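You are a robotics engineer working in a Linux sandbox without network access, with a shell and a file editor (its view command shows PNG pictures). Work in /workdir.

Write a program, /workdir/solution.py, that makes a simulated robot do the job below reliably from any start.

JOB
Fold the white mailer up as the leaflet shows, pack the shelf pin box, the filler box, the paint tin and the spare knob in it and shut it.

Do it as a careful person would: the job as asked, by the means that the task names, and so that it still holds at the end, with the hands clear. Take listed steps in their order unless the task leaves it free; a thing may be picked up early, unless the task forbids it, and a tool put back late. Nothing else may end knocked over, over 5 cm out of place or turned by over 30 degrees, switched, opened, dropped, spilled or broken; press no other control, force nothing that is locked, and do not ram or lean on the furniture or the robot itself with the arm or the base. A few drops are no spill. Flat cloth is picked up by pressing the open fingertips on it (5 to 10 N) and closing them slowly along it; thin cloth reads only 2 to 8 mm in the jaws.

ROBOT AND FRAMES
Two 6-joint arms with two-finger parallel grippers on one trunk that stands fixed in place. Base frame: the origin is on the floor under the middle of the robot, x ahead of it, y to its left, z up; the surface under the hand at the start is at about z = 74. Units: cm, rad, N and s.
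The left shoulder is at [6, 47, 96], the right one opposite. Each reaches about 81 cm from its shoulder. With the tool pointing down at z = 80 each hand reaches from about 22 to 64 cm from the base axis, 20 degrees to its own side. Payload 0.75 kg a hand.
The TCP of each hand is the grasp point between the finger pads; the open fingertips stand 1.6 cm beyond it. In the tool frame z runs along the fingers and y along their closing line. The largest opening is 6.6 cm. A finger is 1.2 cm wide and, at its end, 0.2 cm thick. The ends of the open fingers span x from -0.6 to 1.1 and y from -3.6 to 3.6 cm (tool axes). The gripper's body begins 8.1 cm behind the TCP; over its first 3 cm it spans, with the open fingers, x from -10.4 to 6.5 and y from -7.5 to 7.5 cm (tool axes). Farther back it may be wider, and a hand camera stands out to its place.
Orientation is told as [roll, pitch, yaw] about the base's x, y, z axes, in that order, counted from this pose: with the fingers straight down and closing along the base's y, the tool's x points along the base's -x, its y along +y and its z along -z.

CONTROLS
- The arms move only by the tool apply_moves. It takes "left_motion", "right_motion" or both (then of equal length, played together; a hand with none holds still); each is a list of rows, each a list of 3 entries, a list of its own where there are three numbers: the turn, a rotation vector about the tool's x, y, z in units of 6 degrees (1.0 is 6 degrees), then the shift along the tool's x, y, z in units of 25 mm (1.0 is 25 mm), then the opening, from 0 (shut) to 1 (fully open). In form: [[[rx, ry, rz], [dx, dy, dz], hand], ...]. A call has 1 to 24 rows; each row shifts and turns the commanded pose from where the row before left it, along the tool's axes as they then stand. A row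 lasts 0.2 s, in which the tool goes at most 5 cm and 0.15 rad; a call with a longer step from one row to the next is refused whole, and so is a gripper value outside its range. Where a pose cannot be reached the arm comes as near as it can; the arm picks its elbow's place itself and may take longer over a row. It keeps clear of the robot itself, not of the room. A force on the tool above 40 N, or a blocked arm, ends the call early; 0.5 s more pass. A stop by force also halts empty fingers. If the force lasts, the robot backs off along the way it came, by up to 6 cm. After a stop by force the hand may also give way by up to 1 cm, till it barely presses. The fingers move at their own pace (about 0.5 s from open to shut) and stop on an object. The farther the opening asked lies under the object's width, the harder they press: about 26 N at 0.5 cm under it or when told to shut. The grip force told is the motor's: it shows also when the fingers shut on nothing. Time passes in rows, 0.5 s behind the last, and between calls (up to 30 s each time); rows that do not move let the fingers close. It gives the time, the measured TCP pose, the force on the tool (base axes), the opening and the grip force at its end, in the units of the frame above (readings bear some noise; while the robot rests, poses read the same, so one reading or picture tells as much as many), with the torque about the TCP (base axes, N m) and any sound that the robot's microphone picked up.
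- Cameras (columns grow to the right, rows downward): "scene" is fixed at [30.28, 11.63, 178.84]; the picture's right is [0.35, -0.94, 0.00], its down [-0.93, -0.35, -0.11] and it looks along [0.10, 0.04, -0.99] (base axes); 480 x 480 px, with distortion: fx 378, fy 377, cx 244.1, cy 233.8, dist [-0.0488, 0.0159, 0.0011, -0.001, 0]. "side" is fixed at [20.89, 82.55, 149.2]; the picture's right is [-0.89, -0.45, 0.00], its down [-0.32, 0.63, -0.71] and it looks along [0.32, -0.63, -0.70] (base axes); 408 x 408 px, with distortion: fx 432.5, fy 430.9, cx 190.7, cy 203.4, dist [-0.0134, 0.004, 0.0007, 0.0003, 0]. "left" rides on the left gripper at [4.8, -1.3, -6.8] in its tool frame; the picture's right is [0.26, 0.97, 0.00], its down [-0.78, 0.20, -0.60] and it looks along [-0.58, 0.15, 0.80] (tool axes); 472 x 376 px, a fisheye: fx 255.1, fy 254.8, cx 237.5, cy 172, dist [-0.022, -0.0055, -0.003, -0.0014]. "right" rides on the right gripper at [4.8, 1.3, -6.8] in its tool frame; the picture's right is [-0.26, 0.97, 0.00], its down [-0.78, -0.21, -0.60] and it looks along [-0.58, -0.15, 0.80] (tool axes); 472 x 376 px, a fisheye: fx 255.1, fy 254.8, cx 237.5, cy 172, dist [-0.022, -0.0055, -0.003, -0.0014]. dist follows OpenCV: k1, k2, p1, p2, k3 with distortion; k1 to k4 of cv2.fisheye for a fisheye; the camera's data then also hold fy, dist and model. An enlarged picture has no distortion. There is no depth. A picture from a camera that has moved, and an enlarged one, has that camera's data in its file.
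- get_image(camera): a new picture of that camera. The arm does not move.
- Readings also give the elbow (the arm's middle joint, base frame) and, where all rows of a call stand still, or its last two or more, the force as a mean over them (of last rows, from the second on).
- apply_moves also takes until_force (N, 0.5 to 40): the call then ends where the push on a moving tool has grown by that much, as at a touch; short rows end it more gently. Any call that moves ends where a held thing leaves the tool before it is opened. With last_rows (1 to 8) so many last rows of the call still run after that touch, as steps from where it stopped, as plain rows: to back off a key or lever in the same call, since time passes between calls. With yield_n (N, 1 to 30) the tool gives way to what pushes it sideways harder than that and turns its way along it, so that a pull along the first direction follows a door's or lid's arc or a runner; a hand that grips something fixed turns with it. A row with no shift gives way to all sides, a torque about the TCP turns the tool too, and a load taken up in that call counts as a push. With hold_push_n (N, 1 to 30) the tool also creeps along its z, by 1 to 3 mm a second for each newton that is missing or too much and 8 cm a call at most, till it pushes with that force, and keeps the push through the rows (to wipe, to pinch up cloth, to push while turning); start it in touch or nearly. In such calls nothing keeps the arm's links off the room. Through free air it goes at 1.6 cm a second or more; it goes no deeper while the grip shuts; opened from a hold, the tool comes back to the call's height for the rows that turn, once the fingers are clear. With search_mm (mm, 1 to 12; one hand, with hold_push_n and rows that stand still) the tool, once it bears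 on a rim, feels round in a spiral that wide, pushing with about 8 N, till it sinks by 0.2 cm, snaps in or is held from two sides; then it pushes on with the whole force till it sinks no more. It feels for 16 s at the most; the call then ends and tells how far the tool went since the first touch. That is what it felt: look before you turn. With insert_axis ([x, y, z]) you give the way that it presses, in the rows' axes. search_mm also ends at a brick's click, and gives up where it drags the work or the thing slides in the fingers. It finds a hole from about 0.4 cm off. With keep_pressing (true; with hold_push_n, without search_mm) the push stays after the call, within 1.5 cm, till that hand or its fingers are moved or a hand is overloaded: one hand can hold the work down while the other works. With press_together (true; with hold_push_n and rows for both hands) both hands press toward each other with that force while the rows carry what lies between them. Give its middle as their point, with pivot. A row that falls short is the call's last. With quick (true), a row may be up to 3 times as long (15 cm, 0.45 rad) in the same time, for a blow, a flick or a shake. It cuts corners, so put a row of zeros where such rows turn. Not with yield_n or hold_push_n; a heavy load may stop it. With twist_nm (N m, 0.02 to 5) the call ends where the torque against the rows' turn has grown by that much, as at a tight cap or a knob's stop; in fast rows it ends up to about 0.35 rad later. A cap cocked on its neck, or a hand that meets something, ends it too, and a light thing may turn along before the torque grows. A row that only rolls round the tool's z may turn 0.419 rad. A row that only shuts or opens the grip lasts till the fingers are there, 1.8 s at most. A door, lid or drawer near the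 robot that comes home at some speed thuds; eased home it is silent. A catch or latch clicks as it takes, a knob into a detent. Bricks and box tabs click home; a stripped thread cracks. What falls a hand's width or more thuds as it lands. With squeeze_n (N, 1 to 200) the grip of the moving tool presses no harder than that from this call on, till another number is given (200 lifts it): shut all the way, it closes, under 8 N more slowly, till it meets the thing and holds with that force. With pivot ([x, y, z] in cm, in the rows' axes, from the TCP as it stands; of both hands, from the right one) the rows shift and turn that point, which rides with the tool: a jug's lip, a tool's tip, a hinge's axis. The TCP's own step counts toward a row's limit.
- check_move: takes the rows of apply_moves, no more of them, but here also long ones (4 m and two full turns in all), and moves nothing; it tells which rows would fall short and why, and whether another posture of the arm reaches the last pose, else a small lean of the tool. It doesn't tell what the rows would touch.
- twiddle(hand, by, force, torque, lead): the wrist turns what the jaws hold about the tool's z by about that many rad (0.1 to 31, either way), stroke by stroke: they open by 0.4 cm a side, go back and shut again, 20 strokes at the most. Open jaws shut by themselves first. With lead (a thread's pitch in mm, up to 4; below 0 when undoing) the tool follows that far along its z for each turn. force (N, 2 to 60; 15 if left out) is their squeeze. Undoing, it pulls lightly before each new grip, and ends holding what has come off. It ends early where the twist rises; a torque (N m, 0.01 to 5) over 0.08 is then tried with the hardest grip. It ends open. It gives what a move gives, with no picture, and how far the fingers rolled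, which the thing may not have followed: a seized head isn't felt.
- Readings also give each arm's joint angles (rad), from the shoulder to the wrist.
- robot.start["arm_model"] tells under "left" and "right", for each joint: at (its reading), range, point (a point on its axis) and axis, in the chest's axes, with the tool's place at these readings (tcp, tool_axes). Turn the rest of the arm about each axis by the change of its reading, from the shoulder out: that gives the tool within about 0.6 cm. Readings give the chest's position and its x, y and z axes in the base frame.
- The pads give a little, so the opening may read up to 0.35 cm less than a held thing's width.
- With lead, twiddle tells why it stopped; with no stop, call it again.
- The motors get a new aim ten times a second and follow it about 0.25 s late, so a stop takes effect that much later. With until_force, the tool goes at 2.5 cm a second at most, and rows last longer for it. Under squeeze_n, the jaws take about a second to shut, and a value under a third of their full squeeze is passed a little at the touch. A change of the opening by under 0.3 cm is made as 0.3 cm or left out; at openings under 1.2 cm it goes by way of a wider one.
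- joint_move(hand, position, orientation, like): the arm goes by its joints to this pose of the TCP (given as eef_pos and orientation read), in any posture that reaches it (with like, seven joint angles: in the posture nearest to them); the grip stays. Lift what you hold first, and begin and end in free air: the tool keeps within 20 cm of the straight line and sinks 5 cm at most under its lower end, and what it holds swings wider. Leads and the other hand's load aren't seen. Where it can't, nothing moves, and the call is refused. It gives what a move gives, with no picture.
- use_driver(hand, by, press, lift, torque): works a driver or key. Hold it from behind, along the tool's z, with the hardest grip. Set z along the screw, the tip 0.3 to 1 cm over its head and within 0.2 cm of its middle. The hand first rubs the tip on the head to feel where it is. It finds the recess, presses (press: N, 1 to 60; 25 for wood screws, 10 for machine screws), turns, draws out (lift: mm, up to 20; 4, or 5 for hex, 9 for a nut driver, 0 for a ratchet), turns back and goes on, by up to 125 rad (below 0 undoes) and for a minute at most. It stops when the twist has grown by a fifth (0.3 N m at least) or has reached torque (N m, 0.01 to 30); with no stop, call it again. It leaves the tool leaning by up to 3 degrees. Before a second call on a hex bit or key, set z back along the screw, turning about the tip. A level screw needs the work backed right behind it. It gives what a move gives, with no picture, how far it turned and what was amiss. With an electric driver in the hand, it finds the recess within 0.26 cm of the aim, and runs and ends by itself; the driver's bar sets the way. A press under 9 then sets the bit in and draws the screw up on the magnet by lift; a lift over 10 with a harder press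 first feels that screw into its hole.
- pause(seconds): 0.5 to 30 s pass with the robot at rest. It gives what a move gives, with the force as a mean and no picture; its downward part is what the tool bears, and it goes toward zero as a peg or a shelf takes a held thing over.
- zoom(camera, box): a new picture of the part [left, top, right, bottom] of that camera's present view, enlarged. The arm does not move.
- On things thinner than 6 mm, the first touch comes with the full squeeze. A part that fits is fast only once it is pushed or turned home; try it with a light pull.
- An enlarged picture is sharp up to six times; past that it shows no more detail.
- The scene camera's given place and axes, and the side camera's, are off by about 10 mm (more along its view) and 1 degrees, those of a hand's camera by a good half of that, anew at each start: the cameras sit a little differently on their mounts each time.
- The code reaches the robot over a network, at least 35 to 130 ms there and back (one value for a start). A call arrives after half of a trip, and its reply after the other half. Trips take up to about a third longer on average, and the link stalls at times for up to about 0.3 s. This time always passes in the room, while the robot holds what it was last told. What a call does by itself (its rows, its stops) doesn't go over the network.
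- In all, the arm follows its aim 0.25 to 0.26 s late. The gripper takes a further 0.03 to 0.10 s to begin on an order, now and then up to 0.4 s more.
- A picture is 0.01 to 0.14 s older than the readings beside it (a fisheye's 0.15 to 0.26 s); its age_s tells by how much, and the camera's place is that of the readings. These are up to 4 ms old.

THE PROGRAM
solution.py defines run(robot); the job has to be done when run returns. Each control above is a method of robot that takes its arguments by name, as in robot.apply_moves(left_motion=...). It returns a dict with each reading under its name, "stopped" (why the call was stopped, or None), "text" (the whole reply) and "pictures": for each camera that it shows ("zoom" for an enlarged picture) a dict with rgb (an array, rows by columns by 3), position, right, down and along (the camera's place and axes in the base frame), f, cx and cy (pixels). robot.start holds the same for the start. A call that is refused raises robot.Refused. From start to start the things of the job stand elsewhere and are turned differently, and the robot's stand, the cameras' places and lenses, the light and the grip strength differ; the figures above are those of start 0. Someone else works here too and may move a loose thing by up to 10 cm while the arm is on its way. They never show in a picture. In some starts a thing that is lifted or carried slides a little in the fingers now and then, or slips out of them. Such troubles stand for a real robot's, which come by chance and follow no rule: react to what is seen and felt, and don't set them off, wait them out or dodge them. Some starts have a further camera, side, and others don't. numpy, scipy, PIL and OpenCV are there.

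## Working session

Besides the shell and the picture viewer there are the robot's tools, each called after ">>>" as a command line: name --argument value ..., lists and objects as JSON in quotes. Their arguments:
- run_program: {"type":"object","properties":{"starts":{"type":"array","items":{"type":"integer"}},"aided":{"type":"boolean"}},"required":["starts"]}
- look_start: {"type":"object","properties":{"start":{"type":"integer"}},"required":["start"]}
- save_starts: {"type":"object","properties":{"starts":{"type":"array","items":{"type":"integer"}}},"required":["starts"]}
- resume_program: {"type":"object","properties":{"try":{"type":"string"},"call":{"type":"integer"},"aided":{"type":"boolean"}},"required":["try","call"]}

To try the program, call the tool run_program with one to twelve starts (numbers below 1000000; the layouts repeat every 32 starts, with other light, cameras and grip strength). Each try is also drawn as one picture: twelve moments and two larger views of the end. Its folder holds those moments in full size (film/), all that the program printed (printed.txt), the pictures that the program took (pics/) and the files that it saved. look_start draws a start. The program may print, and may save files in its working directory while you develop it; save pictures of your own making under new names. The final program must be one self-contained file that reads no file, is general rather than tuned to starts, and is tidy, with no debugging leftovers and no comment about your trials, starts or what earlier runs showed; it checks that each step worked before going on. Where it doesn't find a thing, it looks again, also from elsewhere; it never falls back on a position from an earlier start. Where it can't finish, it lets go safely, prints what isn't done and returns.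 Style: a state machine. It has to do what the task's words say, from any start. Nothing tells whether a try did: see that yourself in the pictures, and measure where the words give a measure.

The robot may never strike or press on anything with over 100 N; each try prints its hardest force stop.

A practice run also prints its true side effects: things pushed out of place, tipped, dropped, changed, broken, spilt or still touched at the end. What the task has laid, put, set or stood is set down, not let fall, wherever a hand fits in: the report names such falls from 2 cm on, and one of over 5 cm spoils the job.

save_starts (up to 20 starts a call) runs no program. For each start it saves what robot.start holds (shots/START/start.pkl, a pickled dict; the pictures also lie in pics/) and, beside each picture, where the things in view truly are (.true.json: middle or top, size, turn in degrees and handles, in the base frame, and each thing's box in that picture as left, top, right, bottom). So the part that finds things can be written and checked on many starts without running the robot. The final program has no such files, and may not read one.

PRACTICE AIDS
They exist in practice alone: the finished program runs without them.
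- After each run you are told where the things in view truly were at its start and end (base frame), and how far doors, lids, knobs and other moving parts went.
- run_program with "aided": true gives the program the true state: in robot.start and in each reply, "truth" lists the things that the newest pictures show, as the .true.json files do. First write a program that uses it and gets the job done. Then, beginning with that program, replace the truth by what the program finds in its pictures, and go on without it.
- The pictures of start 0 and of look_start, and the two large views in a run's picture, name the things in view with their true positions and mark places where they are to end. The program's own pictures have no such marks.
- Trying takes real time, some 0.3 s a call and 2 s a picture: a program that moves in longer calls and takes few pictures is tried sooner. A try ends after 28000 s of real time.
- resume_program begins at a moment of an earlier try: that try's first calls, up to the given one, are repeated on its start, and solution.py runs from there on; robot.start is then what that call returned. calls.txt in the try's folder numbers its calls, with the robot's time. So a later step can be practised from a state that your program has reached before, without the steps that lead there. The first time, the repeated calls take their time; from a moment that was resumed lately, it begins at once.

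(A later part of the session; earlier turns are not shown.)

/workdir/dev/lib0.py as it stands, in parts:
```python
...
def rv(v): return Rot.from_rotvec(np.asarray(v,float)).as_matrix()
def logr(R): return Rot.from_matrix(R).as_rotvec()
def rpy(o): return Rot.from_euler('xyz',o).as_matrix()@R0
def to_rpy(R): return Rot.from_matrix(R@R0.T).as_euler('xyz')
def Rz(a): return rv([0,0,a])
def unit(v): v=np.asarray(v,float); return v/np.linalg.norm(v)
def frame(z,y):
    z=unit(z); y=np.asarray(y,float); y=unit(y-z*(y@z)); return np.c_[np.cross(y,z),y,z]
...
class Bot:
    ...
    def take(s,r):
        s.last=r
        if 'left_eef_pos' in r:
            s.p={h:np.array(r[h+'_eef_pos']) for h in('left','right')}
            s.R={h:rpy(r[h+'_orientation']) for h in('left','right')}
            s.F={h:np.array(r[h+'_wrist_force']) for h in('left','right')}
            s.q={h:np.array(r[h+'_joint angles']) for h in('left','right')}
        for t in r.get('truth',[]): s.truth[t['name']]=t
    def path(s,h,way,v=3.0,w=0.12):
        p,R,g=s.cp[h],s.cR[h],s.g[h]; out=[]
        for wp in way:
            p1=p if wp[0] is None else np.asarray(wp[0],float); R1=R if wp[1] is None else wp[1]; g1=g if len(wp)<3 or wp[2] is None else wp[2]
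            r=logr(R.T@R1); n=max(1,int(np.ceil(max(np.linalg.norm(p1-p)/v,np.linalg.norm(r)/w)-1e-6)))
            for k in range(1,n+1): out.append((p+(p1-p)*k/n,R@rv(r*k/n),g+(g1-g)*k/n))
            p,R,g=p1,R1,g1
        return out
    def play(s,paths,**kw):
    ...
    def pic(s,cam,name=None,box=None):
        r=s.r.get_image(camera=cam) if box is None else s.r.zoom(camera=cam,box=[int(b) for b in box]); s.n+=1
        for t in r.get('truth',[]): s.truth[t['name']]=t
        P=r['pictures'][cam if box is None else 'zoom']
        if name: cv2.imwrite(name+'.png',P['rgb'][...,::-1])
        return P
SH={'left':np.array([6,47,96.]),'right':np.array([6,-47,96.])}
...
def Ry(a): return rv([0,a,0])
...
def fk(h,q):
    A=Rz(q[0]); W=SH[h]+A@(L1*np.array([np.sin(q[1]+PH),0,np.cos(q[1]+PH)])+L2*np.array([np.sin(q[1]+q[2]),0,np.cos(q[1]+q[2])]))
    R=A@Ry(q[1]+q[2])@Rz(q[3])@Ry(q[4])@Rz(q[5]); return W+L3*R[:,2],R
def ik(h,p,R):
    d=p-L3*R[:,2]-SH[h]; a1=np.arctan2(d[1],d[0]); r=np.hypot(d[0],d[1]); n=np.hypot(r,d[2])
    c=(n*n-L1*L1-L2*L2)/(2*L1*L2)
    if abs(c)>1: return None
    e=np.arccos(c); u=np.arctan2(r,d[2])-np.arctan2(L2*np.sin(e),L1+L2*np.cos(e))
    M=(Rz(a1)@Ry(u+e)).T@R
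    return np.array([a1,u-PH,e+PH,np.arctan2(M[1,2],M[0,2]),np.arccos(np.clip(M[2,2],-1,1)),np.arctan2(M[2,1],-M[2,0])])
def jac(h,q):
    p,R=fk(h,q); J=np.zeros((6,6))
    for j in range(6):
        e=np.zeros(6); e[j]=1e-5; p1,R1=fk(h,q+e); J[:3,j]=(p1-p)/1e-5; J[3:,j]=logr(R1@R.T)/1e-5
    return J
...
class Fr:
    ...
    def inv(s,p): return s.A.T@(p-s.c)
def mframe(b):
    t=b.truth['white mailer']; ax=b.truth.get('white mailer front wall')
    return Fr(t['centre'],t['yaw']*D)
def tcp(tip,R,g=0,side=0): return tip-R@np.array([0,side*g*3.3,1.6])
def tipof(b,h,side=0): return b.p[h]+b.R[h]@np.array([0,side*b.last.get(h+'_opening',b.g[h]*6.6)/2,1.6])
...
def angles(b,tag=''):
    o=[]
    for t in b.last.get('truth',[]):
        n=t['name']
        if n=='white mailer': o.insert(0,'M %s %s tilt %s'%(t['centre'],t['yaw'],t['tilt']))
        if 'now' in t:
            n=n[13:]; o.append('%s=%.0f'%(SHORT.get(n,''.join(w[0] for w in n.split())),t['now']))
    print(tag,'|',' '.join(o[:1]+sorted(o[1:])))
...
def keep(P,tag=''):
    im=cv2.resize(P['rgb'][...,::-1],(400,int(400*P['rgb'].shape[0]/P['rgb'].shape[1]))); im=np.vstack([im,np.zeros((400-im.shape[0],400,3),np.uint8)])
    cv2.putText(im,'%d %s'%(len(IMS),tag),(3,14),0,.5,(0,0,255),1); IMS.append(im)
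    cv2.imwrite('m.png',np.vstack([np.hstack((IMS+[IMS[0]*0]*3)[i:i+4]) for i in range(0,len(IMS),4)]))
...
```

```bash
cd /workdir; cat > /tmp/k.py <<'E'
import pickle,numpy as np,sys,glob
sys.path.insert(0,'dev')
from lib0 import *
np.set_printoptions(precision=0,suppress=True,linewidth=200)
L=pickle.load(open(sorted(glob.glob('runs/*/log.pkl'))[-1],'rb'))
for h in ('left',):
    qc=np.array([l[h][0] for l in L]); qp=np.array([l[h][1] for l in L]); qm=np.array([l[h][2] for l in L]); F=np.array([l[h][3] for l in L])
    e=(qm-qc)*1e3; dq=np.diff(qc,axis=0,prepend=qc[:1])*1e3;dm=np.diff(qm,axis=0,prepend=qm[:1])*1e3
    for k in range(10,50): print(dq[k],dm[k],e[k],(qm[k]*57.3) if k%10==0 else '')
E
python3 /tmp/k.py
```

```text
[ 217. -437.  232.  649.   62.  635.] [ 218. -421.  229.  643.   68.  625.] [-5. 24.  3. -5.  2. -5.] [-14.   7. 116. -10.  62.   3.]
[-2. -2. -2.  2. -2.  2.] [0. 0. 0. 5. 0. 2.] [-3. 26.  5. -2.  4. -5.] 
[-5. -5. -5.  5. -5.  5.] [ 0. -3.  0.  7. -3.  5.] [ 2. 28. 10.  0.  6. -5.] 
[-10. -10. -10.  10. -10.  10.] [ -4. -13.  -5.   9. -14.  11.] [ 8. 25. 15. -1.  2. -4.] 
[ 30. -30.  30. -30.  30. -30.] [ 14. -34.  21. -27.  24. -16.] [-8. 21.  6.  2. -4. 10.] 
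[ 30. -30.  30. -30.  30. -30.] [ 32. -32.  29. -29.  32. -28.] [-6. 19.  5.  3. -2. 12.] 
[ 5. -5.  5. -5.  5. -5.] [  5.  -3.   2.  -5.   7. -14.] [-6. 21.  2.  3. -0.  3.] 
[ 50. -50.  50.  50. -50. -50.] [ 54. -49.  45.  43. -44. -44.] [-2. 22. -3. -4.  6.  9.] 
[ 2. -2.  2.  2. -2. -2.] [ 0.  0.  2.  0. -2.  0.] [-4. 24. -3. -6.  6. 11.] 
[ 0.  0. -0. -0.  0. -0.] [0. 0. 0. 0. 0. 0.] [-4. 24. -3. -6.  6. 11.] 
[ -72.  126.  -21.   23.  -52. -687.] [ -61.  111.   -9.   30.  -54. -691.] [7. 9. 9. 1. 4. 6.] [-12.   6. 121.  -8.  59. -42.]
[-2. -2. -2.  2.  2.  2.] [0. 0. 0. 0. 0. 0.] [ 9. 11. 11. -1.  2.  4.] 
[-5. -5. -5.  5.  5.  5.] [-7.  0. -1.  5.  2.  0.] [ 7. 16. 15. -1. -1. -1.] 
[-10. -10. -10.  10.  10.  10.] [-12.  -5. -11.  16.  12.   4.] [ 5. 21. 14.  5.  1. -7.] 
[ 30.  30.  30.  30.  30. -30.] [ 19.  12.  18.  24.  26. -14.] [-6.  3.  2. -1. -3.  9.] 
[-30. -30.  30.  30. -30.  30.] [-16. -13.  31.  32. -28.  21.] [ 8. 20.  3.  1. -1.  0.] 
[-5. -5.  5.  5. -5.  5.] [-1. -4.  2.  0.  0.  5.] [12. 21. -0. -4.  4.  0.] 
[ 50.  50. -50.  50.  50. -50.] [ 33.  35. -39.  54.  47. -44.] [-5.  6. 11.  0.  1.  6.] 
[ 2.  2. -2.  2.  2. -2.] [0. 2. 0. 0. 0. 0.] [-7.  6. 13. -2. -1.  8.] 
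[ 0.  0. -0.  0.  0. -0.] [0. 0. 0. 0. 0. 0.] [-7.  6. 13. -2. -1.  8.] 
[-125.  483. -776. -426.  471. 1068.] [-112.  481. -766. -419.  466. 1053.] [ 6.  4. 22.  6. -6. -6.] [-18.  35.  77. -25.  89.  17.]
[-2.  2. -2. -2. -2. -2.] [ -2.   6. -10.   0.   4.   3.] [ 6.  8. 14.  8. -0. -1.] 
[-5.  5. -5. -5. -5. -5.] [-3.  5. -7. -7. -5.  0.] [ 8.  8. 12.  6. -0.  4.] 
[-10.  10. -10. -10. -10. -10.] [-14.  12. -11.  -5.  -4.  -9.] [ 4. 10. 11. 11.  6.  5.] 
[ 30.  30. -30.  30. -30. -30.] [ 21.  24. -17.  22. -40. -24.] [-5.  4. 24.  3. -4. 11.] 
[ 30.  30.  30. -30. -30.  30.] [ 28.  30.  14. -21. -30.  11.] [-7.  4.  8. 12. -4. -8.] 
[ 5.  5.  5. -5. -5.  5.] [ 5.  5.  7. -7. -7.  8.] [-7.  4. 10. 10. -6. -5.] 
[ 50. -50. -50.  50.  50. -50.] [ 52. -15. -51.  42.  54. -38.] [-5. 39.  9.  2. -2.  7.] 
[ 2. -2. -2.  2.  2. -2.] [ 2. -4. -2.  0.  6.  0.] [-5. 37.  9. -0.  2.  9.] 
[ 0.  0. -0. -0.  0. -0.] [0. 0. 0. 0. 0. 0.] [-5. 37.  9. -0.  2.  9.] 
[-297.  -80.  131.  -17. -600. -454.] [-291.  -89.  131.  -15. -597. -459.] [ 1. 28. 10.  1.  4.  3.] [-29.  33.  80. -24.  53. -12.]
[ 2.  2. -2.  2.  2. -2.] [0. 0. 0. 0. 0. 0.] [-1. 26. 12. -1.  2.  5.] 
[ 5.  5. -5.  5.  5. -5.] [1. 0. 0. 5. 3. 0.] [-5. 21. 17. -1.  0. 10.] 
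[ 10.  10. -10.  10.  10. -10.] [  9.   0. -14.  16.  14. -14.] [-6. 11. 13.  5.  4.  6.] 
[-30.  30. -30.  30. -30.  30.] [-17.  30. -26.  22. -35.  26.] [ 7. 11. 17. -3. -1.  2.] 
[ 30.  30.  30. -30.  30. -30.] [ 15.  28.  21. -24.  26. -26.] [-8.  9.  8.  3. -5.  6.] 
[ 5.  5.  5. -5.  5. -5.] [ 6.  5.  2. -2.  9. -5.] [-7.  9.  5.  6. -1.  6.] 
[ 50. -50.  50.  50.  50.  50.] [ 52. -24.  49.  44.  51.  40.] [-5. 35.  4.  0.  0. -4.] 
[ 2. -2.  2.  2.  2.  2.] [ 0. -2.  1.  0.  0.  0.] [-7. 35.  3. -2. -2. -6.] 
[ 0.  0.  0. -0.  0. -0.] [ 0. -2.  0.  0.  0.  0.] [-7. 33.  3. -2. -2. -6.] 
```

```bash
cd /workdir; cat > /tmp/k.py <<'E'
import pickle,numpy as np,sys,glob
sys.path.insert(0,'dev')
from lib0 import *
np.set_printoptions(precision=1,suppress=True,linewidth=200)
L=pickle.load(open('runs/009_start13/log.pkl','rb'))
for h in ('left','right'):
    qc=np.array([l[h][0] for l in L]); qp=np.array([l[h][1] for l in L]); qm=np.array([l[h][2] for l in L])
    print('pose vs joints',((qp-qm)*1e3).std(0))
    e=(qp-qc)*1e3; dq=np.diff(qc,axis=0,prepend=qc[:1])*1e3;dm=np.diff(qp,axis=0,prepend=qp[:1])*1e3
    zr=np.array([(Rz(q[0]).T@fk(h,q)[1][:,2])[0] for q in qm])
    t3=np.sin(qm[:,1]+qm[:,2])*1.0+zr*0.35; t2=t3+1.3*np.sin(qm[:,1]+PH)
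    for j in range(6):
        m=(np.abs(dm[:,j])>8)&(np.arange(len(L))%10!=0); s=np.sign(dm[m,j]); t=(t2 if j<2 else t3)[m] if j<3 else zr[m]
        A=np.c_[np.ones(m.sum()),t,-s,-s*t] if j in(1,2) else np.c_[np.ones(m.sum()),t,-s]; c=np.linalg.lstsq(A,e[m,j],rcond=None)[0]; print(h,j,c,'res %.1f'%(A@c-e[m,j]).std(), 't %.2f..%.2f'%(t.min(),t.max()))
E
python3 /tmp/k.py
```

```text
pose vs joints [0.7 0.8 1.  1.2 1.1 1.5]
left 0 [ 3.7 -1.8  6. ] res 2.0 t 1.08..1.96
left 1 [-2.  13.   0.4  6.8] res 2.6 t 1.08..1.96
left 2 [-5.  14.8  4.9  0.7] res 4.1 t 0.61..1.02
left 3 [-1.  -2.4  2.2] res 4.9 t -0.55..0.50
left 4 [0.8 3.8 0.7] res 3.8 t -0.55..0.51
left 5 [2.9 2.9 4.2] res 4.3 t -0.55..0.51
pose vs joints [0.6 0.7 1.1 1.2 1.1 1.3]
right 0 [ 1.9 -1.4  4.2] res 1.6 t 1.14..1.96
right 1 [ 1.2 10.4  4.   4.4] res 2.8 t 1.14..1.96
right 2 [-4.  18.3 12.5 -6. ] res 4.3 t 0.70..1.04
right 3 [ -0.5 -11.    1.5] res 4.1 t -0.38..0.51
right 4 [-3.9  4.8  0.7] res 4.1 t -0.38..0.51
right 5 [4.3 7.2 3.9] res 6.5 t -0.38..0.51
```

```bash
cd /workdir
cat >> dev/lib0.py <<'E'
KP=np.array([43,265,227,10.4,37,10.4])
def lag(q,s):
    zr=(Ry(q[1]+q[2])@Rz(q[3])@Ry(q[4]))[0,2]; t3=np.sin(q[1]+q[2])+.35*zr; t2=t3+1.3*np.sin(q[1]+PH)
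    return 1e-3*(np.array([0,11.5*t2,-4.5+16*t3,0,4*zr,0])-s*np.array([5.2,2+5.7*t2,6.5,2,1,4]))
def wrap(a): return (a+np.pi)%(2*np.pi)-np.pi
class Bot2(Bot):
    """des: wanted pose; the command leads it by the modelled lag"""
    def __init__(s,robot,state=None):
        super().__init__(robot)
        s.dp={h:s.p[h].copy() for h in s.p}; s.dR={h:s.R[h].copy() for h in s.p}
        s.dirn={h:np.zeros(6) for h in s.p}; s.bias={h:np.zeros(6) for h in s.p}; s.push={h:np.zeros(3) for h in s.p}
    def sync(s,h,p,R):
        sync(s,h,p,R); s.dp[h],s.dR[h]=s.p[h].copy(),s.R[h].copy(); s.dirn[h]=np.zeros(6)
    def line(s,h,way,v,w):
        p,R,g=s.dp[h],s.dR[h],s.g[h]; out=[]
        for wp in way:
            p1=p if wp[0] is None else np.asarray(wp[0],float); R1=R if wp[1] is None else wp[1]; g1=g if len(wp)<3 or wp[2] is None else wp[2]
            r=logr(R.T@R1); n=max(1,int(np.ceil(max(np.linalg.norm(p1-p)/v,np.linalg.norm(r)/w)-1e-6)))
            for k in range(1,n+1): out.append((p+(p1-p)*k/n,R@rv(r*k/n),g+(g1-g)*k/n))
            p,R,g=p1,R1,g1
        return out
    def comp(s,h,path):
        q0=ik(h,s.dp[h],s.dR[h]); out=[]
        for p,R,g in path:
            q=ik(h,p,R)
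            if q is None: raise RuntimeError('out of reach %s %s'%(h,p))
            d=wrap(q-q0); s.dirn[h]=np.clip(s.dirn[h]+d/.001,-1,1); q0=q
            qc=q-lag(q,s.dirn[h])-s.bias[h]
            if s.push[h].any(): qc=qc+jac(h,q)[:3].T@s.push[h]/100/KP
            out.append((*fk(h,qc),g))
        s.dp[h],s.dR[h]=path[-1][:2]
        return out
    def move(s,v=2.5,w=.09,kw={},**ways):
        r=s.play({h:s.comp(h,s.line(h,way,v,w)) for h,way in ways.items()},**kw)
        if r['stopped']:
            for h in ways: s.cp[h],s.cR[h],s.dp[h],s.dR[h]=s.p[h].copy(),s.R[h].copy(),s.p[h].copy(),s.R[h].copy()
        return r
    def to(s,h,p=None,R=None,g=None,v=2.5,w=.09,**kw): return s.move(v,w,kw,**{h:[(p,R,g)]})
    def learn(s,h,k=1.):
        s.bias[h]+=k*wrap(ik(h,s.p[h],s.R[h])-ik(h,s.dp[h],s.dR[h]))
    def fix(s,h):
        p,R=s.dp[h],s.dR[h]; s.learn(h,.7); s.dp[h],s.dR[h]=s.p[h].copy(),s.R[h].copy(); s.to(h,p,R)
    def err(s,h): return s.p[h]-s.dp[h]
E
cat > dev/e1.py <<'E'
def run(robot):
    b=Bot2(robot); S=robot.start['pictures']; M=mframe(b)
    H=M.p(6.5,2,0.3); d=unit((H-SH['right'])*[1,1,0]); z=d*np.sin(.6)+[0,0,-np.cos(.6)]
    Rr=frame(z,np.cross([0,0,1],d))
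    a=25*D; Rl=frame(M.d(0,np.sin(a),-np.cos(a)),M.d(0,1,0)); sd=-1
    g=.6
    b.sync('right',tcp(H+[0,0,14],Rr),Rr); b.sync('left',tcp(M.p(-3,-10.2,15),Rl,g,sd),Rl)
    b.to('right',tcp(H+[0,0,2],Rr),Rr,0); print(b.err('right')); b.learn('right')
    b.to('right',tcp(H+[0,0,.3],Rr),v=.5); print(b.err('right'));b.push['right']=np.array([0,0,-5.]); b.to('right'); print(b.err('right'),b.F['right'])
    b.to('right',tcp(H+[3,0,.3],Rr),v=1);print(b.err('right'),b.F['right']); angles(b); M=mframe(b)
    b.to('left',tcp(M.p(-3,-12.6,1.5),Rl,g,sd),Rl,g); print(b.err('left')); b.learn('left')
    for zz in (0.8,.6,.4,.2,0):
        b.to('left',tcp(M.p(-3,-12.6,zz),Rl,g,sd),v=1); print(zz,M.inv(tipof(b,'left',sd)),b.F['left'])
    keep(b.pic('left'))
    for y,zz in ((-12.6,.35),(-12,.35),(-11.5,.35),(-11,.35),(-10.6,.35),(-10.6,1.),(-10.4,1.5),(-10.2,2.5),(-9.3,3.5),(-8.3,3.8),(-7,4),(-5.4,4),(-5.4,8)):
        b.to('left',tcp(M.p(-3,y,zz),Rl,g,sd),v=.4); print(y,zz,M.inv(tipof(b,'left',sd)),b.F['left'],end=' '); angles(b)
        if y in(-11,-10.6,-10.2,-7,-5.4): keep(b.pic('left'))
    b.take(robot.pause(seconds=5)); angles(b)
E
cat dev/lib0.py dev/e1.py > solution.py
```

```text
(no output)
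```

>>> run_program --starts '[16]' --aided true

```text
start 16: the program crashed; ended at 0 s after 1 calls; force stops 0; side effects: none; picture: runs/010_start16/film.png
truly, at the start (base frame, cm): white mailer middle [39.1, 18.8, 74.1], turned -100.0 degrees; shelf pin box middle [37.2, -7.9, 75.4], turned -5.0 degrees; white mailer inside top [39.5, 18.8, 74.3], turned -100.0 degrees; filler box middle [44.7, -9.9, 75.3], turned 78.0 degrees; paint tin middle [35.8, -17.4, 75.5], turned -9.0 degrees; spare knob middle [43.1, -19.0, 75.5], turned -9.0 degrees; shallow blue tray middle [40.2, -13.2, 74.7], turned -9.0 degrees; white mailer right front ear middle [29.3, 9.5, 74.1], turned to -0.0 degrees (shut 90.0, open 0.0); white mailer right outer wall middle [37.2, 7.2, 74.1], turned to -0.0 degrees (shut 90.0, open 0.0); white mailer front wall middle [30.9, 20.2, 74.1], turned to 0.0 degrees (shut 90.0, open 0.0); white mailer right wall top middle [36.6, 4.0, 74.1], turned to 0.0 degrees (shut 90.0, open 0.0); white mailer right inner wall middle [36.1, 0.9, 74.1], turned to 0.0 degrees (shut 90.0, open 0.0); white mailer right back ear middle [45.4, 6.8, 74.1], turned to 0.0 degrees (shut 90.0, open 0.0); white mailer back wall middle [47.3, 17.4, 74.1], turned to -0.0 degrees (shut 90.0, open 0.0); white mailer left front ear middle [32.8, 30.9, 74.1], turned to -0.0 degrees (shut 90.0, open 0.0); white mailer left outer wall middle [41.0, 30.4, 74.1], turned to -0.0 degrees (shut 90.0, open 0.0)
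truly, at the end (base frame, cm): white mailer middle [39.1, 18.8, 74.1], turned -100.0 degrees; shelf pin box middle [37.2, -7.9, 75.4], turned -5.0 degrees; white mailer inside top [39.5, 18.8, 74.3], turned -100.0 degrees; filler box middle [44.7, -9.9, 75.3], turned 78.0 degrees; paint tin middle [35.8, -17.4, 75.5], turned -9.0 degrees; spare knob middle [43.1, -19.0, 75.5], turned -9.0 degrees; shallow blue tray middle [40.2, -13.2, 74.7], turned -9.0 degrees; white mailer right front ear middle [29.3, 9.5, 74.1], turned to -0.0 degrees (shut 90.0, open 0.0); white mailer right outer wall middle [37.2, 7.2, 74.1], turned to -0.0 degrees (shut 90.0, open 0.0); white mailer front wall middle [30.9, 20.2, 74.1], turned to 0.0 degrees (shut 90.0, open 0.0); white mailer right wall top middle [36.6, 4.0, 74.1], turned to 0.0 degrees (shut 90.0, open 0.0); white mailer right inner wall middle [36.1, 0.9, 74.1], turned to 0.0 degrees (shut 90.0, open 0.0); white mailer right back ear middle [45.4, 6.8, 74.1], turned to 0.0 degrees (shut 90.0, open 0.0); white mailer back wall middle [47.3, 17.4, 74.1], turned to -0.0 degrees (shut 90.0, open 0.0); white mailer left front ear middle [32.8, 30.9, 74.1], turned to -0.0 degrees (shut 90.0, open 0.0); white mailer left outer wall middle [41.0, 30.4, 74.1], turned to -0.0 degrees (shut 90.0, open 0.0)
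truly, parts that move: white mailer right front ear turns from 90 (shut) to 0 (open) degrees: -0 at the start, -0 to -0 on the way, -0 at the end; white mailer right outer wall turns from 90 (shut) to 0 (open) degrees: -0 at the start, -0 to -0 on the way, -0 at the end; white mailer front wall turns from 90 (shut) to 0 (open) degrees: 0 at the start, 0 to 0 on the way, 0 at the end; white mailer right wall top turns from 90 (shut) to 0 (open) degrees: 0 at the start, 0 to 0 on the way, 0 at the end; white mailer right inner wall turns from 90 (shut) to 0 (open) degrees: 0 at the start, 0 to 0 on the way, 0 at the end; white mailer right back ear turns from 90 (shut) to 0 (open) degrees: 0 at the start, 0 to 0 on the way, 0 at the end; white mailer back wall turns from 90 (shut) to 0 (open) degrees: -0 at the start, -0 to -0 on the way, -0 at the end; white mailer left front ear turns from 90 (shut) to 0 (open) degrees: -0 at the start, -0 to -0 on the way, -0 at the end
Traceback (most recent call last):
  File "solution.py", line 173, in run
    b.sync('right',tcp(H+[0,0,14],Rr),Rr); b.sync('left',tcp(M.p(-3,-10.2,15),Rl,g,sd),Rl)
    ~~~~~~^^^^^^^^^^^^^^^^^^^^^^^^^^^^^^^
  File "solution.py", line 136, in sync
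    sync(s,h,p,R); s.dp[h],s.dR[h]=s.p[h].copy(),s.R[h].copy(); s.dirn[h]=np.zeros(6)
    ~~~~^^^^^^^^^
  File "solution.py", line 123, in sync
    r=b.r.joint_move(hand=h,position=[float(x) for x in p],orientation=[float(x) for x in to_rpy(R)]); b.take(r); b.cp[h]=np.array(p,float); b.cR[h]=R
Refused: it found no way there; nothing moved
```

```bash
cd /workdir; cat > dev/fake.py <<'E'
"""kinematic stand-in, only to catch python errors before a real try"""
import sys,pickle,json,runpy,os,numpy as np
sys.path.insert(0,'/workdir/dev')
import lib0 as L
class Fake:
    class Refused(Exception): pass
    def __init__(s,n):
        s.start=pickle.load(open(f'/workdir/shots/{n}/start.pkl','rb')); T={}
        for c in ('scene','side','left','right'):
            for t in json.load(open(f'/workdir/shots/{n}/pics/000_{c}.true.json'))['things']: T[t['name']]=t
        s.start['truth']=list(T.values()); s.st=dict(s.start); s.st['pictures']={}
        s.p={h:np.array(s.start[h+'_eef_pos']) for h in('left','right')}; s.R={h:L.rpy(s.start[h+'_orientation']) for h in s.p}; s.n=0
    def out(s):
        s.n+=1
        for h in s.p:
            s.st[h+'_eef_pos']=list(s.p[h]); s.st[h+'_orientation']=list(L.to_rpy(s.R[h])); q=L.ik(h,s.p[h],s.R[h])
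            if q is None: print('FAKE unreachable',h,s.p[h])
            elif q[4]>2.19 or q[4]<.08 or abs(q[3])>3.05 or abs(q[5])>3.05 or q[2]>3.1: print('FAKE limit',h,q)
        return dict(s.st)
    def apply_moves(s,**k):
        for h in s.p:
            rows=k.get(h+'_motion') or []
            assert len(rows)<=24
            for r,d,g in rows:
                assert np.linalg.norm(d)<=2 and np.linalg.norm(r)*6*L.D<=.15 and 0<=g<=1,(r,d,g)
                s.p[h]=s.p[h]+s.R[h]@d*2.5; s.R[h]=s.R[h]@L.rv(np.array(r)*6*L.D); s.st[h+'_opening']=g*6.6; s.st['time']+=.2
        return s.out()
    def joint_move(s,hand,position,orientation,like=None): s.p[hand]=np.array(position); s.R[hand]=L.rpy(orientation); return s.out()
    def pause(s,seconds): return s.out()
    def get_image(s,camera): return {'pictures':{camera:s.start['pictures'][camera]},'stopped':None}
    def zoom(s,camera,box): return {'pictures':{'zoom':s.start['pictures'][camera]},'stopped':None}
os.chdir('/workdir/tmp'); f=Fake(int(sys.argv[1])); runpy.run_path('/workdir/solution.py')['run'](f); print('FAKE ok',f.n,'calls',f.st['time'])
E
sed -i "s|    b.sync('right',tcp(H+\[0,0,14\],Rr),Rr); b.sync('left'.*|    b.init(); b.move(right=[(tcp(H+[0,0,14],Rr),Rr)],left=[(tcp(M.p(-3,-10.2,15),Rl,g,sd),Rl)])|" dev/e1.py
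cat >> dev/lib0.py <<'E'
def _init(s):
    for h in s.p: s.sync(h,s.p[h]+[0,0,1.],s.R[h])
Bot2.init=_init
E
cat dev/lib0.py dev/e1.py > solution.py; python3 dev/fake.py 16 | grep FAKE
```

```text
FAKE ok 27 calls 20.799999999999958
```

>>> run_program --starts '[16]' --aided true

```text
start 16: the program ran to its end; ended at 41 s after 35 calls; force stops 1, the hardest at 41 N; side effects: spares is still touched; picture: runs/011_start16/film.png
truly, at the start (base frame, cm): white mailer middle [39.1, 18.8, 74.1], turned -100.0 degrees; shelf pin box middle [37.2, -7.9, 75.4], turned -5.0 degrees; white mailer inside top [39.5, 18.8, 74.3], turned -100.0 degrees; filler box middle [44.7, -9.9, 75.3], turned 78.0 degrees; paint tin middle [35.8, -17.4, 75.5], turned -9.0 degrees; spare knob middle [43.1, -19.0, 75.5], turned -9.0 degrees; shallow blue tray middle [40.2, -13.2, 74.7], turned -9.0 degrees; white mailer right front ear middle [29.3, 9.5, 74.1], turned to -0.0 degrees (shut 90.0, open 0.0); white mailer right outer wall middle [37.2, 7.2, 74.1], turned to -0.0 degrees (shut 90.0, open 0.0); white mailer front wall middle [30.9, 20.2, 74.1], turned to 0.0 degrees (shut 90.0, open 0.0); white mailer right wall top middle [36.6, 4.0, 74.1], turned to 0.0 degrees (shut 90.0, open 0.0); white mailer right inner wall middle [36.1, 0.9, 74.1], turned to 0.0 degrees (shut 90.0, open 0.0); white mailer right back ear middle [45.4, 6.8, 74.1], turned to 0.0 degrees (shut 90.0, open 0.0); white mailer back wall middle [47.3, 17.4, 74.1], turned to -0.0 degrees (shut 90.0, open 0.0); white mailer left front ear middle [32.8, 30.9, 74.1], turned to -0.0 degrees (shut 90.0, open 0.0); white mailer left outer wall middle [41.0, 30.4, 74.1], turned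 to -0.0 degrees (shut 90.0, open 0.0)
truly, at the end (base frame, cm): white mailer middle [40.3, 19.7, 74.1], turned -98.0 degrees; shelf pin box middle [37.2, -7.9, 75.4], turned -5.0 degrees; white mailer inside top [40.6, 19.6, 74.3], turned -98.0 degrees; filler box middle [44.7, -9.9, 75.3], turned 78.0 degrees; paint tin middle [35.8, -17.4, 75.5], turned -9.0 degrees; spare knob middle [43.1, -19.0, 75.5], turned -9.0 degrees; white mailer right outer wall middle [38.5, 8.0, 74.2], turned to 0.0 degrees (shut 90.0, open 0.0); white mailer right back ear middle [46.8, 7.7, 74.2], turned to 0.0 degrees (shut 90.0, open 0.0); white mailer right wall top middle [38.1, 4.8, 74.2], turned to -0.0 degrees (shut 90.0, open 0.0); white mailer back wall middle [48.5, 18.5, 74.1], turned to -0.0 degrees (shut 90.0, open 0.0); white mailer right front ear middle [30.6, 10.1, 74.2], turned to 0.0 degrees (shut 90.0, open 0.0); white mailer right inner wall middle [37.6, 1.7, 74.2], turned to -0.0 degrees (shut 90.0, open 0.0); white mailer front wall middle [32.1, 20.9, 74.2], turned to 0.0 degrees (shut 90.0, open 0.0); white mailer left front ear middle [33.7, 31.6, 74.2], turned to 0.0 degrees (shut 90.0, open 0.0); white mailer right lid wing middle [55.2, 7.6, 74.2], turned to 0.0 degrees (shut 90.0, open 0.0); white mailer left outer wall middle [42.0, 31.3, 74.1], turned to -0.0 degrees (shut 90.0, open 0.0)
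truly, parts that move: white mailer right front ear turns from 90 (shut) to 0 (open) degrees: -0 at the start, -0 to -0 on the way, 0 at the end; white mailer right outer wall turns from 90 (shut) to 0 (open) degrees: -0 at the start, -0 to -0 on the way, 0 at the end; white mailer front wall turns from 90 (shut) to 0 (open) degrees: 0 at the start, 0 to 0 on the way, 0 at the end; white mailer right wall top turns from 90 (shut) to 0 (open) degrees: 0 at the start, 0 to 0 on the way, -0 at the end; white mailer right inner wall turns from 90 (shut) to 0 (open) degrees: 0 at the start, 0 to 0 on the way, -0 at the end; white mailer right back ear turns from 90 (shut) to 0 (open) degrees: 0 at the start, 0 to 0 on the way, 0 at the end; white mailer back wall turns from 90 (shut) to 0 (open) degrees: -0 at the start, -0 to -0 on the way, -0 at the end; white mailer left front ear turns from 90 (shut) to 0 (open) degrees: -0 at the start, -0 to -0 on the way, 0 at the end
[-1.6   0.82  0.15] [-11.3 -11.1  10.5]
 | M [40.2, 19.6, 74.1] -98.0 tilt 0 B=0 F=0 lid=-0 low=-0 rbe=0 rfe=0 riw=-0 rlw=0 row=0 rwt=-0
[ 0.13 -0.09  0.09]
0.8 [ -3.15 -12.43   0.82] [2.9 0.2 3.6]
0.6 [ -3.18 -12.45   0.62] [2.9 0.7 4.6]
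0.4 [ -3.22 -12.47   0.45] [3.2 3.4 5.8]
0.2 [ -3.25 -12.46   0.28] [2.5 3.5 5.7]
0 [ -3.24 -12.48   0.04] [1.7 3.3 5.6]
-12.6 0.35 [ -3.13 -12.38   0.29] [ 7.  -4.4 -5.6]  | M [40.2, 19.6, 74.1] -98.0 tilt 0 B=0 F=0 lfe=0 low=-0 rbe=0 rfe=0 riw=-0 rlw=0 row=0 rwt=-0
-12 0.35 [ -3.1  -12.31   0.2 ] [-7.2  4.4  8.2]  | M [40.2, 19.6, 74.1] -98.0 tilt 0 B=0 F=0 lfe=0 low=-0 rbe=0 rfe=0 riw=-0 rlw=0 row=0 rwt=-0
-11.5 0.35 [ -3.1  -12.33   0.17] [-13.5   8.3  13.7]  | M [40.2, 19.6, 74.1] -98.0 tilt 0 B=0 F=0 lfe=0 low=-0 rbe=0 rfe=0 riw=-0 rlw=0 row=0 rwt=-0
-11 0.35 [ -3.1  -12.34   0.16] [-20.8  13.3  20.5]  | M [40.2, 19.6, 74.1] -98.0 tilt 0 B=0 F=0 lfe=0 low=-0 rbe=0 rfe=0 riw=-0 rlw=0 row=0 rwt=-0
STOP stopped in row 1 (left hand): the force on the tool passed its limit at 41 N (the readings are from after the stop); the commanded pose is now the measured one
-10.6 0.35 [ -3.13 -12.35   0.19] [-3.3  1.7  7.1]  | M [40.2, 19.7, 74.1] -98.0 tilt 0 B=-0 F=0 lfe=0 low=-0 rbe=0 rfe=0 riw=-0 rlw=0 row=0 rwt=-0
-10.6 1.0 [ -2.74 -10.56   1.36] [-0.5  0.2 -5.3]  | M [40.2, 19.7, 74.1] -98.0 tilt 0 B=-0 F=0 lfe=0 low=0 rbe=0 rfe=0 riw=-0 rlw=0 row=0 rwt=-0
-10.4 1.5 [ -2.8  -10.4    1.77] [-0.8  0.6 -4.8]  | M [40.2, 19.7, 74.1] -98.0 tilt 0 B=-0 F=0 lfe=0 low=0 rbe=0 rfe=0 riw=-0 rlw=0 row=0 rwt=-0
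-10.2 2.5 [ -2.76 -10.16   2.77] [-0.7  0.1 -4.9]  | M [40.2, 19.7, 74.1] -98.0 tilt 0 B=-0 F=0 lfe=0 low=0 rbe=0 rfe=0 riw=-0 rlw=0 row=0 rwt=-0
-9.3 3.5 [-2.85 -9.33  3.8 ] [-0.9 -0.1 -4.6]  | M [40.2, 19.7, 74.1] -98.0 tilt 0 B=-0 F=0 lfe=0 low=0 rbe=0 rfe=0 riw=-0 rlw=0 row=0 rwt=-0
-8.3 3.8 [-2.78 -8.24  4.08] [-4.7  4.1  1.6]  | M [40.2, 19.7, 74.1] -98.0 tilt 0 B=-0 F=0 lfe=0 low=0 rbe=0 rfe=0 riw=-0 rlw=0 row=0 rwt=-0
-7 4 [-2.76 -6.9   4.33] [-4.5  4.2  2.3]  | M [40.2, 19.7, 74.1] -98.0 tilt 0 B=-0 F=0 lfe=0 low=0 rbe=0 rfe=0 riw=-0 rlw=0 row=0 rwt=-0
-5.4 4 [-2.79 -5.3   4.31] [-5.3  3.5  1.9]  | M [40.2, 19.7, 74.1] -98.0 tilt 0 B=-0 F=0 lfe=0 low=0 rbe=0 rfe=0 riw=-0 rlw=0 row=0 rwt=-0
-5.4 8 [-2.79 -5.31  8.3 ] [-0.7  0.4 -5.5]  | M [40.3, 19.7, 74.1] -98.0 tilt 0 B=-0 F=0 lfe=0 low=0 rbe=0 rfe=0 riw=-0 rlw=0 row=0 rwt=-0
 | M [40.3, 19.7, 74.1] -98.0 tilt 0 B=-0 F=0 lfe=0 low=-0 rbe=0 rfe=0 riw=-0 rlw=0 row=0 rwt=-0
```

View /workdir/runs/011_start16/m.png

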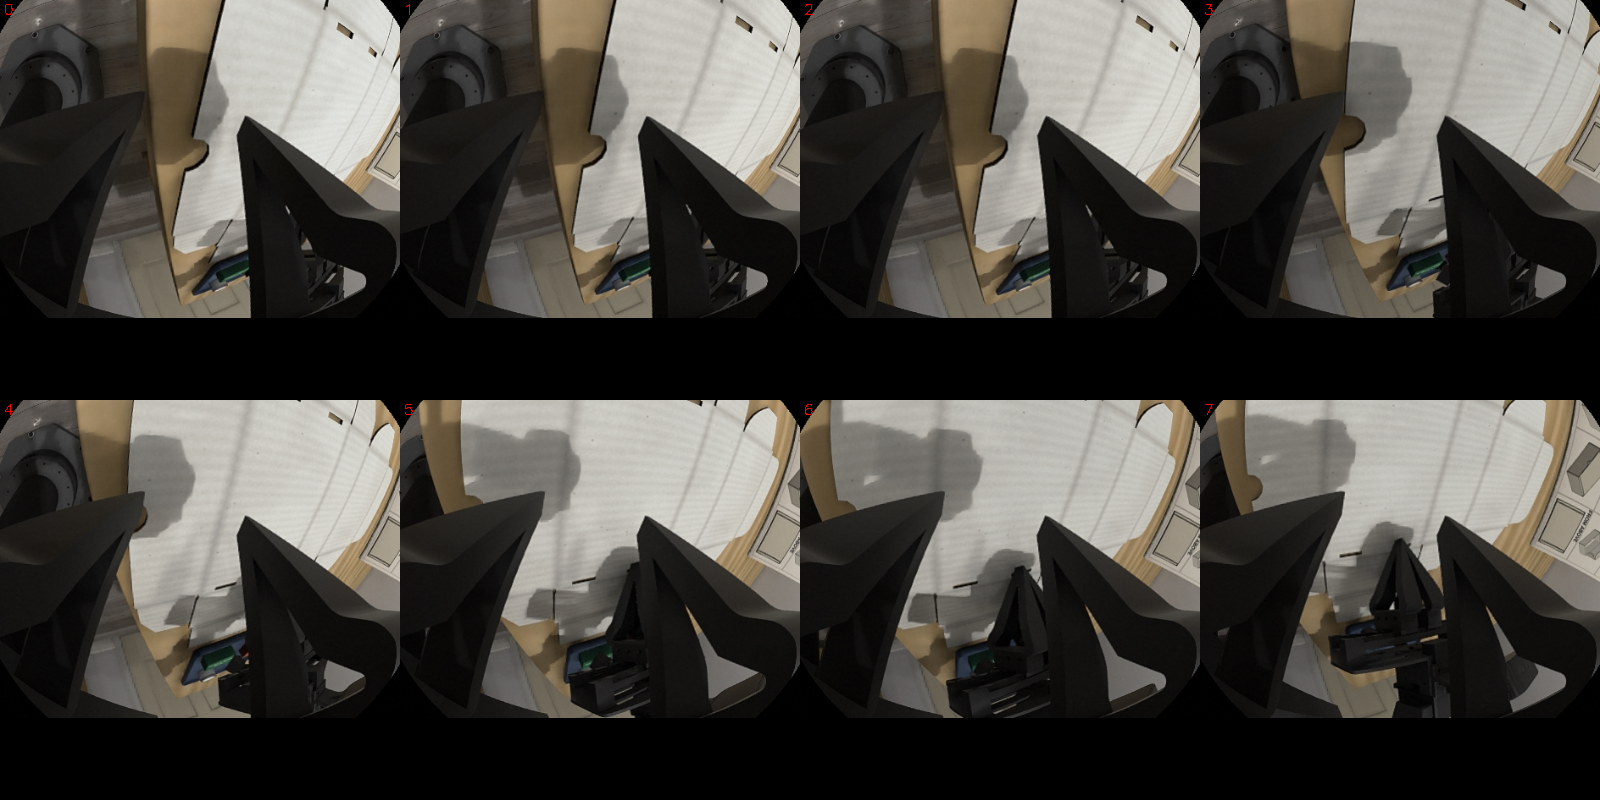

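```bash
cd /workdir; sed -i 's/tcp(H+\[3,0,.3\],Rr),v=1)/tcp(H+[6,-1,.3],Rr),v=1)/; s/(0.8,.6,.4,.2,0)/(0.8,.6,.4,.2,0,-.2)/' dev/e1.py
python3 - <<'E'
s=open('/workdir/dev/e1.py').read()
s=s.replace("print(zz,M.inv(tipof(b,'left',sd)),b.F['left'])\n","print(zz,M.inv(tipof(b,'left',sd)),b.F['left'])\n        if b.F['left'][2]>9: break\n    z0=M.inv(tipof(b,'left',sd))[2]\n")
s=s.replace("((-12.6,.35),(-12,.35),(-11.5,.35),(-11,.35),(-10.6,.35),(-10.6,1.)","((-12.6,z0+.12),(-12,z0+.12),(-11.5,z0+.12),(-11,z0+.12),(-10.6,z0+.12),(-10.6,1.)")
s=s.replace("angles(b); M=mframe(b)","b.to('right',b.p['right']-[0,0,.2]); angles(b); M=mframe(b)")
open('/workdir/dev/e1.py','w').write(s)
E
cat dev/lib0.py dev/e1.py > solution.py; python3 dev/fake.py 16 | grep FAKE
```

```text
FAKE ok 29 calls 22.199999999999953
```

>>> run_program --starts '[16]' --aided true

```text
start 16: the program ran to its end; ended at 41 s after 35 calls; force stops 1, the hardest at 42 N; side effects: spares is still touched; picture: runs/012_start16/film.png
truly, at the start (base frame, cm): white mailer middle [39.1, 18.8, 74.1], turned -100.0 degrees; shelf pin box middle [37.2, -7.9, 75.4], turned -5.0 degrees; white mailer inside top [39.5, 18.8, 74.3], turned -100.0 degrees; filler box middle [44.7, -9.9, 75.3], turned 78.0 degrees; paint tin middle [35.8, -17.4, 75.5], turned -9.0 degrees; spare knob middle [43.1, -19.0, 75.5], turned -9.0 degrees; shallow blue tray middle [40.2, -13.2, 74.7], turned -9.0 degrees; white mailer right front ear middle [29.3, 9.5, 74.1], turned to -0.0 degrees (shut 90.0, open 0.0); white mailer right outer wall middle [37.2, 7.2, 74.1], turned to -0.0 degrees (shut 90.0, open 0.0); white mailer front wall middle [30.9, 20.2, 74.1], turned to 0.0 degrees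 (shut 90.0, open 0.0); white mailer right wall top middle [36.6, 4.0, 74.1], turned to 0.0 degrees (shut 90.0, open 0.0); white mailer right inner wall middle [36.1, 0.9, 74.1], turned to 0.0 degrees (shut 90.0, open 0.0); white mailer right back ear middle [45.4, 6.8, 74.1], turned to 0.0 degrees (shut 90.0, open 0.0); white mailer back wall middle [47.3, 17.4, 74.1], turned to -0.0 degrees (shut 90.0, open 0.0); white mailer left front ear middle [32.8, 30.9, 74.1], turned to -0.0 degrees (shut 90.0, open 0.0); white mailer left outer wall middle [41.0, 30.4, 74.1], turned to -0.0 degrees (shut 90.0, open 0.0)
truly, at the end (base frame, cm): white mailer middle [42.2, 19.2, 74.1], turned -96.0 degrees; shelf pin box middle [37.2, -7.9, 75.4], turned -5.0 degrees; white mailer inside top [42.6, 19.1, 74.3], turned -96.0 degrees; filler box middle [44.7, -9.9, 75.3], turned 78.0 degrees; paint tin middle [35.8, -17.4, 75.5], turned -9.0 degrees; spare knob middle [43.1, -19.0, 75.5], turned -9.0 degrees; white mailer right outer wall middle [41.0, 7.5, 74.2], turned to 0.0 degrees (shut 90.0, open 0.0); white mailer right back ear middle [49.2, 7.6, 74.2], turned to 0.0 degrees (shut 90.0, open 0.0); white mailer right wall top middle [40.7, 4.3, 74.2], turned to -0.0 degrees (shut 90.0, open 0.0); white mailer back wall middle [50.4, 18.4, 74.1], turned to -0.0 degrees (shut 90.0, open 0.0); white mailer right front ear middle [33.0, 9.2, 74.2], turned to 0.0 degrees (shut 90.0, open 0.0); white mailer right inner wall middle [40.4, 1.1, 74.2], turned to -0.0 degrees (shut 90.0, open 0.0); white mailer front wall middle [33.9, 20.0, 74.2], turned to 0.0 degrees (shut 90.0, open 0.0); white mailer left front ear middle [35.1, 30.8, 74.2], turned to 0.0 degrees (shut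 90.0, open 0.0); white mailer right lid wing middle [57.6, 7.8, 74.2], turned to 0.0 degrees (shut 90.0, open 0.0); white mailer left outer wall middle [43.3, 30.9, 74.1], turned to -0.0 degrees (shut 90.0, open 0.0)
truly, parts that move: white mailer right front ear turns from 90 (shut) to 0 (open) degrees: -0 at the start, -0 to -0 on the way, 0 at the end; white mailer right outer wall turns from 90 (shut) to 0 (open) degrees: -0 at the start, -0 to -0 on the way, 0 at the end; white mailer front wall turns from 90 (shut) to 0 (open) degrees: 0 at the start, 0 to 0 on the way, 0 at the end; white mailer right wall top turns from 90 (shut) to 0 (open) degrees: 0 at the start, 0 to 0 on the way, -0 at the end; white mailer right inner wall turns from 90 (shut) to 0 (open) degrees: 0 at the start, 0 to 0 on the way, -0 at the end; white mailer right back ear turns from 90 (shut) to 0 (open) degrees: 0 at the start, 0 to 0 on the way, 0 at the end; white mailer back wall turns from 90 (shut) to 0 (open) degrees: -0 at the start, -0 to -0 on the way, -0 at the end; white mailer left front ear turns from 90 (shut) to 0 (open) degrees: -0 at the start, -0 to -0 on the way, 0 at the end
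  12.2]
 | M [42.2, 19.2, 74.1] -95.0 tilt 0 B=-0 F=0 lid=0 low=0 rbe=0 rfe=0 riw=-0 rlw=0 row=0 rwt=-0
[0.01 0.09 0.11]
0.8 [ -3.21 -12.53   0.66] [0.6 0.1 3.3]
0.6 [ -3.26 -12.64   0.35] [-2.4  1.6  4.6]
0.4 [ -3.29 -12.63   0.29] [-2.2  5.8  7.6]
0.2 [ -3.29 -12.61   0.29] [-7.   8.1 17.2]
-12.6 0.4088072387856937 [ -3.29 -12.63   0.29] [-1.1  1.7 -1.4]  | M [42.2, 19.2, 74.1] -95.0 tilt 0 B=0 F=0 lfe=0 low=0 rbe=0 rfe=0 riw=-0 rlw=0 row=0 rwt=-0
-12 0.4088072387856937 [ -2.91 -12.33   0.27] [-6.7  6.   7.3]  | M [42.2, 19.2, 74.1] -95.0 tilt 0 B=0 F=0 lfe=0 low=0 rbe=0 rfe=0 riw=-0 rlw=0 row=0 rwt=-0
-11.5 0.4088072387856937 [ -2.9  -12.35   0.24] [-15.9  10.4  14.7]  | M [42.2, 19.1, 74.1] -96.0 tilt 0 B=0 F=0 lfe=0 low=0 rbe=0 rfe=0 riw=-0 rlw=0 row=0 rwt=-0
-11 0.4088072387856937 [ -2.89 -12.34   0.23] [-25.   16.1  22.9]  | M [42.1, 19.1, 74.1] -96.0 tilt 0 B=0 F=0 lfe=0 low=0 rbe=0 rfe=0 riw=-0 rlw=0 row=0 rwt=-0
STOP stopped in row 1 (left hand): the force on the tool passed its limit at 42 N (the readings are from after the stop); the commanded pose is now the measured one
-10.6 0.4088072387856937 [ -2.92 -12.34   0.26] [-2.2  1.2  5.7]  | M [42.2, 19.2, 74.1] -96.0 tilt 0 B=0 F=0 lfe=0 low=0 rbe=0 rfe=0 riw=-0 rlw=0 row=0 rwt=-0
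-10.6 1.0 [ -2.75 -10.4    1.4 ] [-1.7 -0.6 -4.4]  | M [42.2, 19.2, 74.1] -96.0 tilt 0 B=-0 F=0 lfe=0 low=0 rbe=0 rfe=0 riw=-0 rlw=0 row=0 rwt=-0
-10.4 1.5 [ -2.72 -10.22   1.83] [-0.6  0.6 -4.1]  | M [42.2, 19.2, 74.1] -96.0 tilt 0 B=-0 F=0 lfe=0 low=0 rbe=0 rfe=0 riw=-0 rlw=0 row=0 rwt=-0
-10.2 2.5 [-2.62 -9.97  2.82] [-1.4  0.9 -5.2]  | M [42.2, 19.2, 74.1] -96.0 tilt 0 B=-0 F=0 lfe=0 low=0 rbe=0 rfe=0 riw=-0 rlw=0 row=0 rwt=-0
-9.3 3.5 [-2.74 -9.03  3.87] [ 1.1 -1.5 -3.9]  | M [42.2, 19.2, 74.1] -96.0 tilt 0 B=-0 F=0 lfe=0 low=-0 rbe=0 rfe=0 riw=-0 rlw=0 row=0 rwt=-0
-8.3 3.8 [-2.82 -8.01  4.05] [-5.4  4.2  2.9]  | M [42.2, 19.2, 74.1] -96.0 tilt 0 B=-0 F=0 lfe=0 low=-0 rbe=0 rfe=0 riw=-0 rlw=0 row=0 rwt=-0
-7 4 [-2.74 -6.69  4.4 ] [-4.8  4.1  1.3]  | M [42.2, 19.2, 74.1] -96.0 tilt 0 B=-0 F=0 lfe=0 low=-0 rbe=0 rfe=0 riw=-0 rlw=0 row=0 rwt=-0
-5.4 4 [-2.75 -5.09  4.39] [-4.7  3.   2.5]  | M [42.2, 19.2, 74.1] -96.0 tilt 0 B=-0 F=0 lfe=0 low=-0 rbe=0 rfe=0 riw=-0 rlw=0 row=0 rwt=-0
-5.4 8 [-2.8  -4.97  8.38] [-1.   0.6 -4.7]  | M [42.2, 19.2, 74.1] -96.0 tilt 0 B=-0 F=0 lfe=0 low=-0 rbe=0 rfe=0 riw=-0 rlw=0 row=0 rwt=-0
 | M [42.2, 19.2, 74.1] -96.0 tilt 0 B=-0 F=0 lfe=0 low=-0 rbe=0 rfe=0 riw=-0 rlw=0 row=0 rwt=-0
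```

```bash
cd /workdir; python3 -c "
import cv2; m=cv2.imread('runs/012_start16/m.png'); cv2.imwrite('tmp/a.png',m[:320])"
```

```text
(no output)
```

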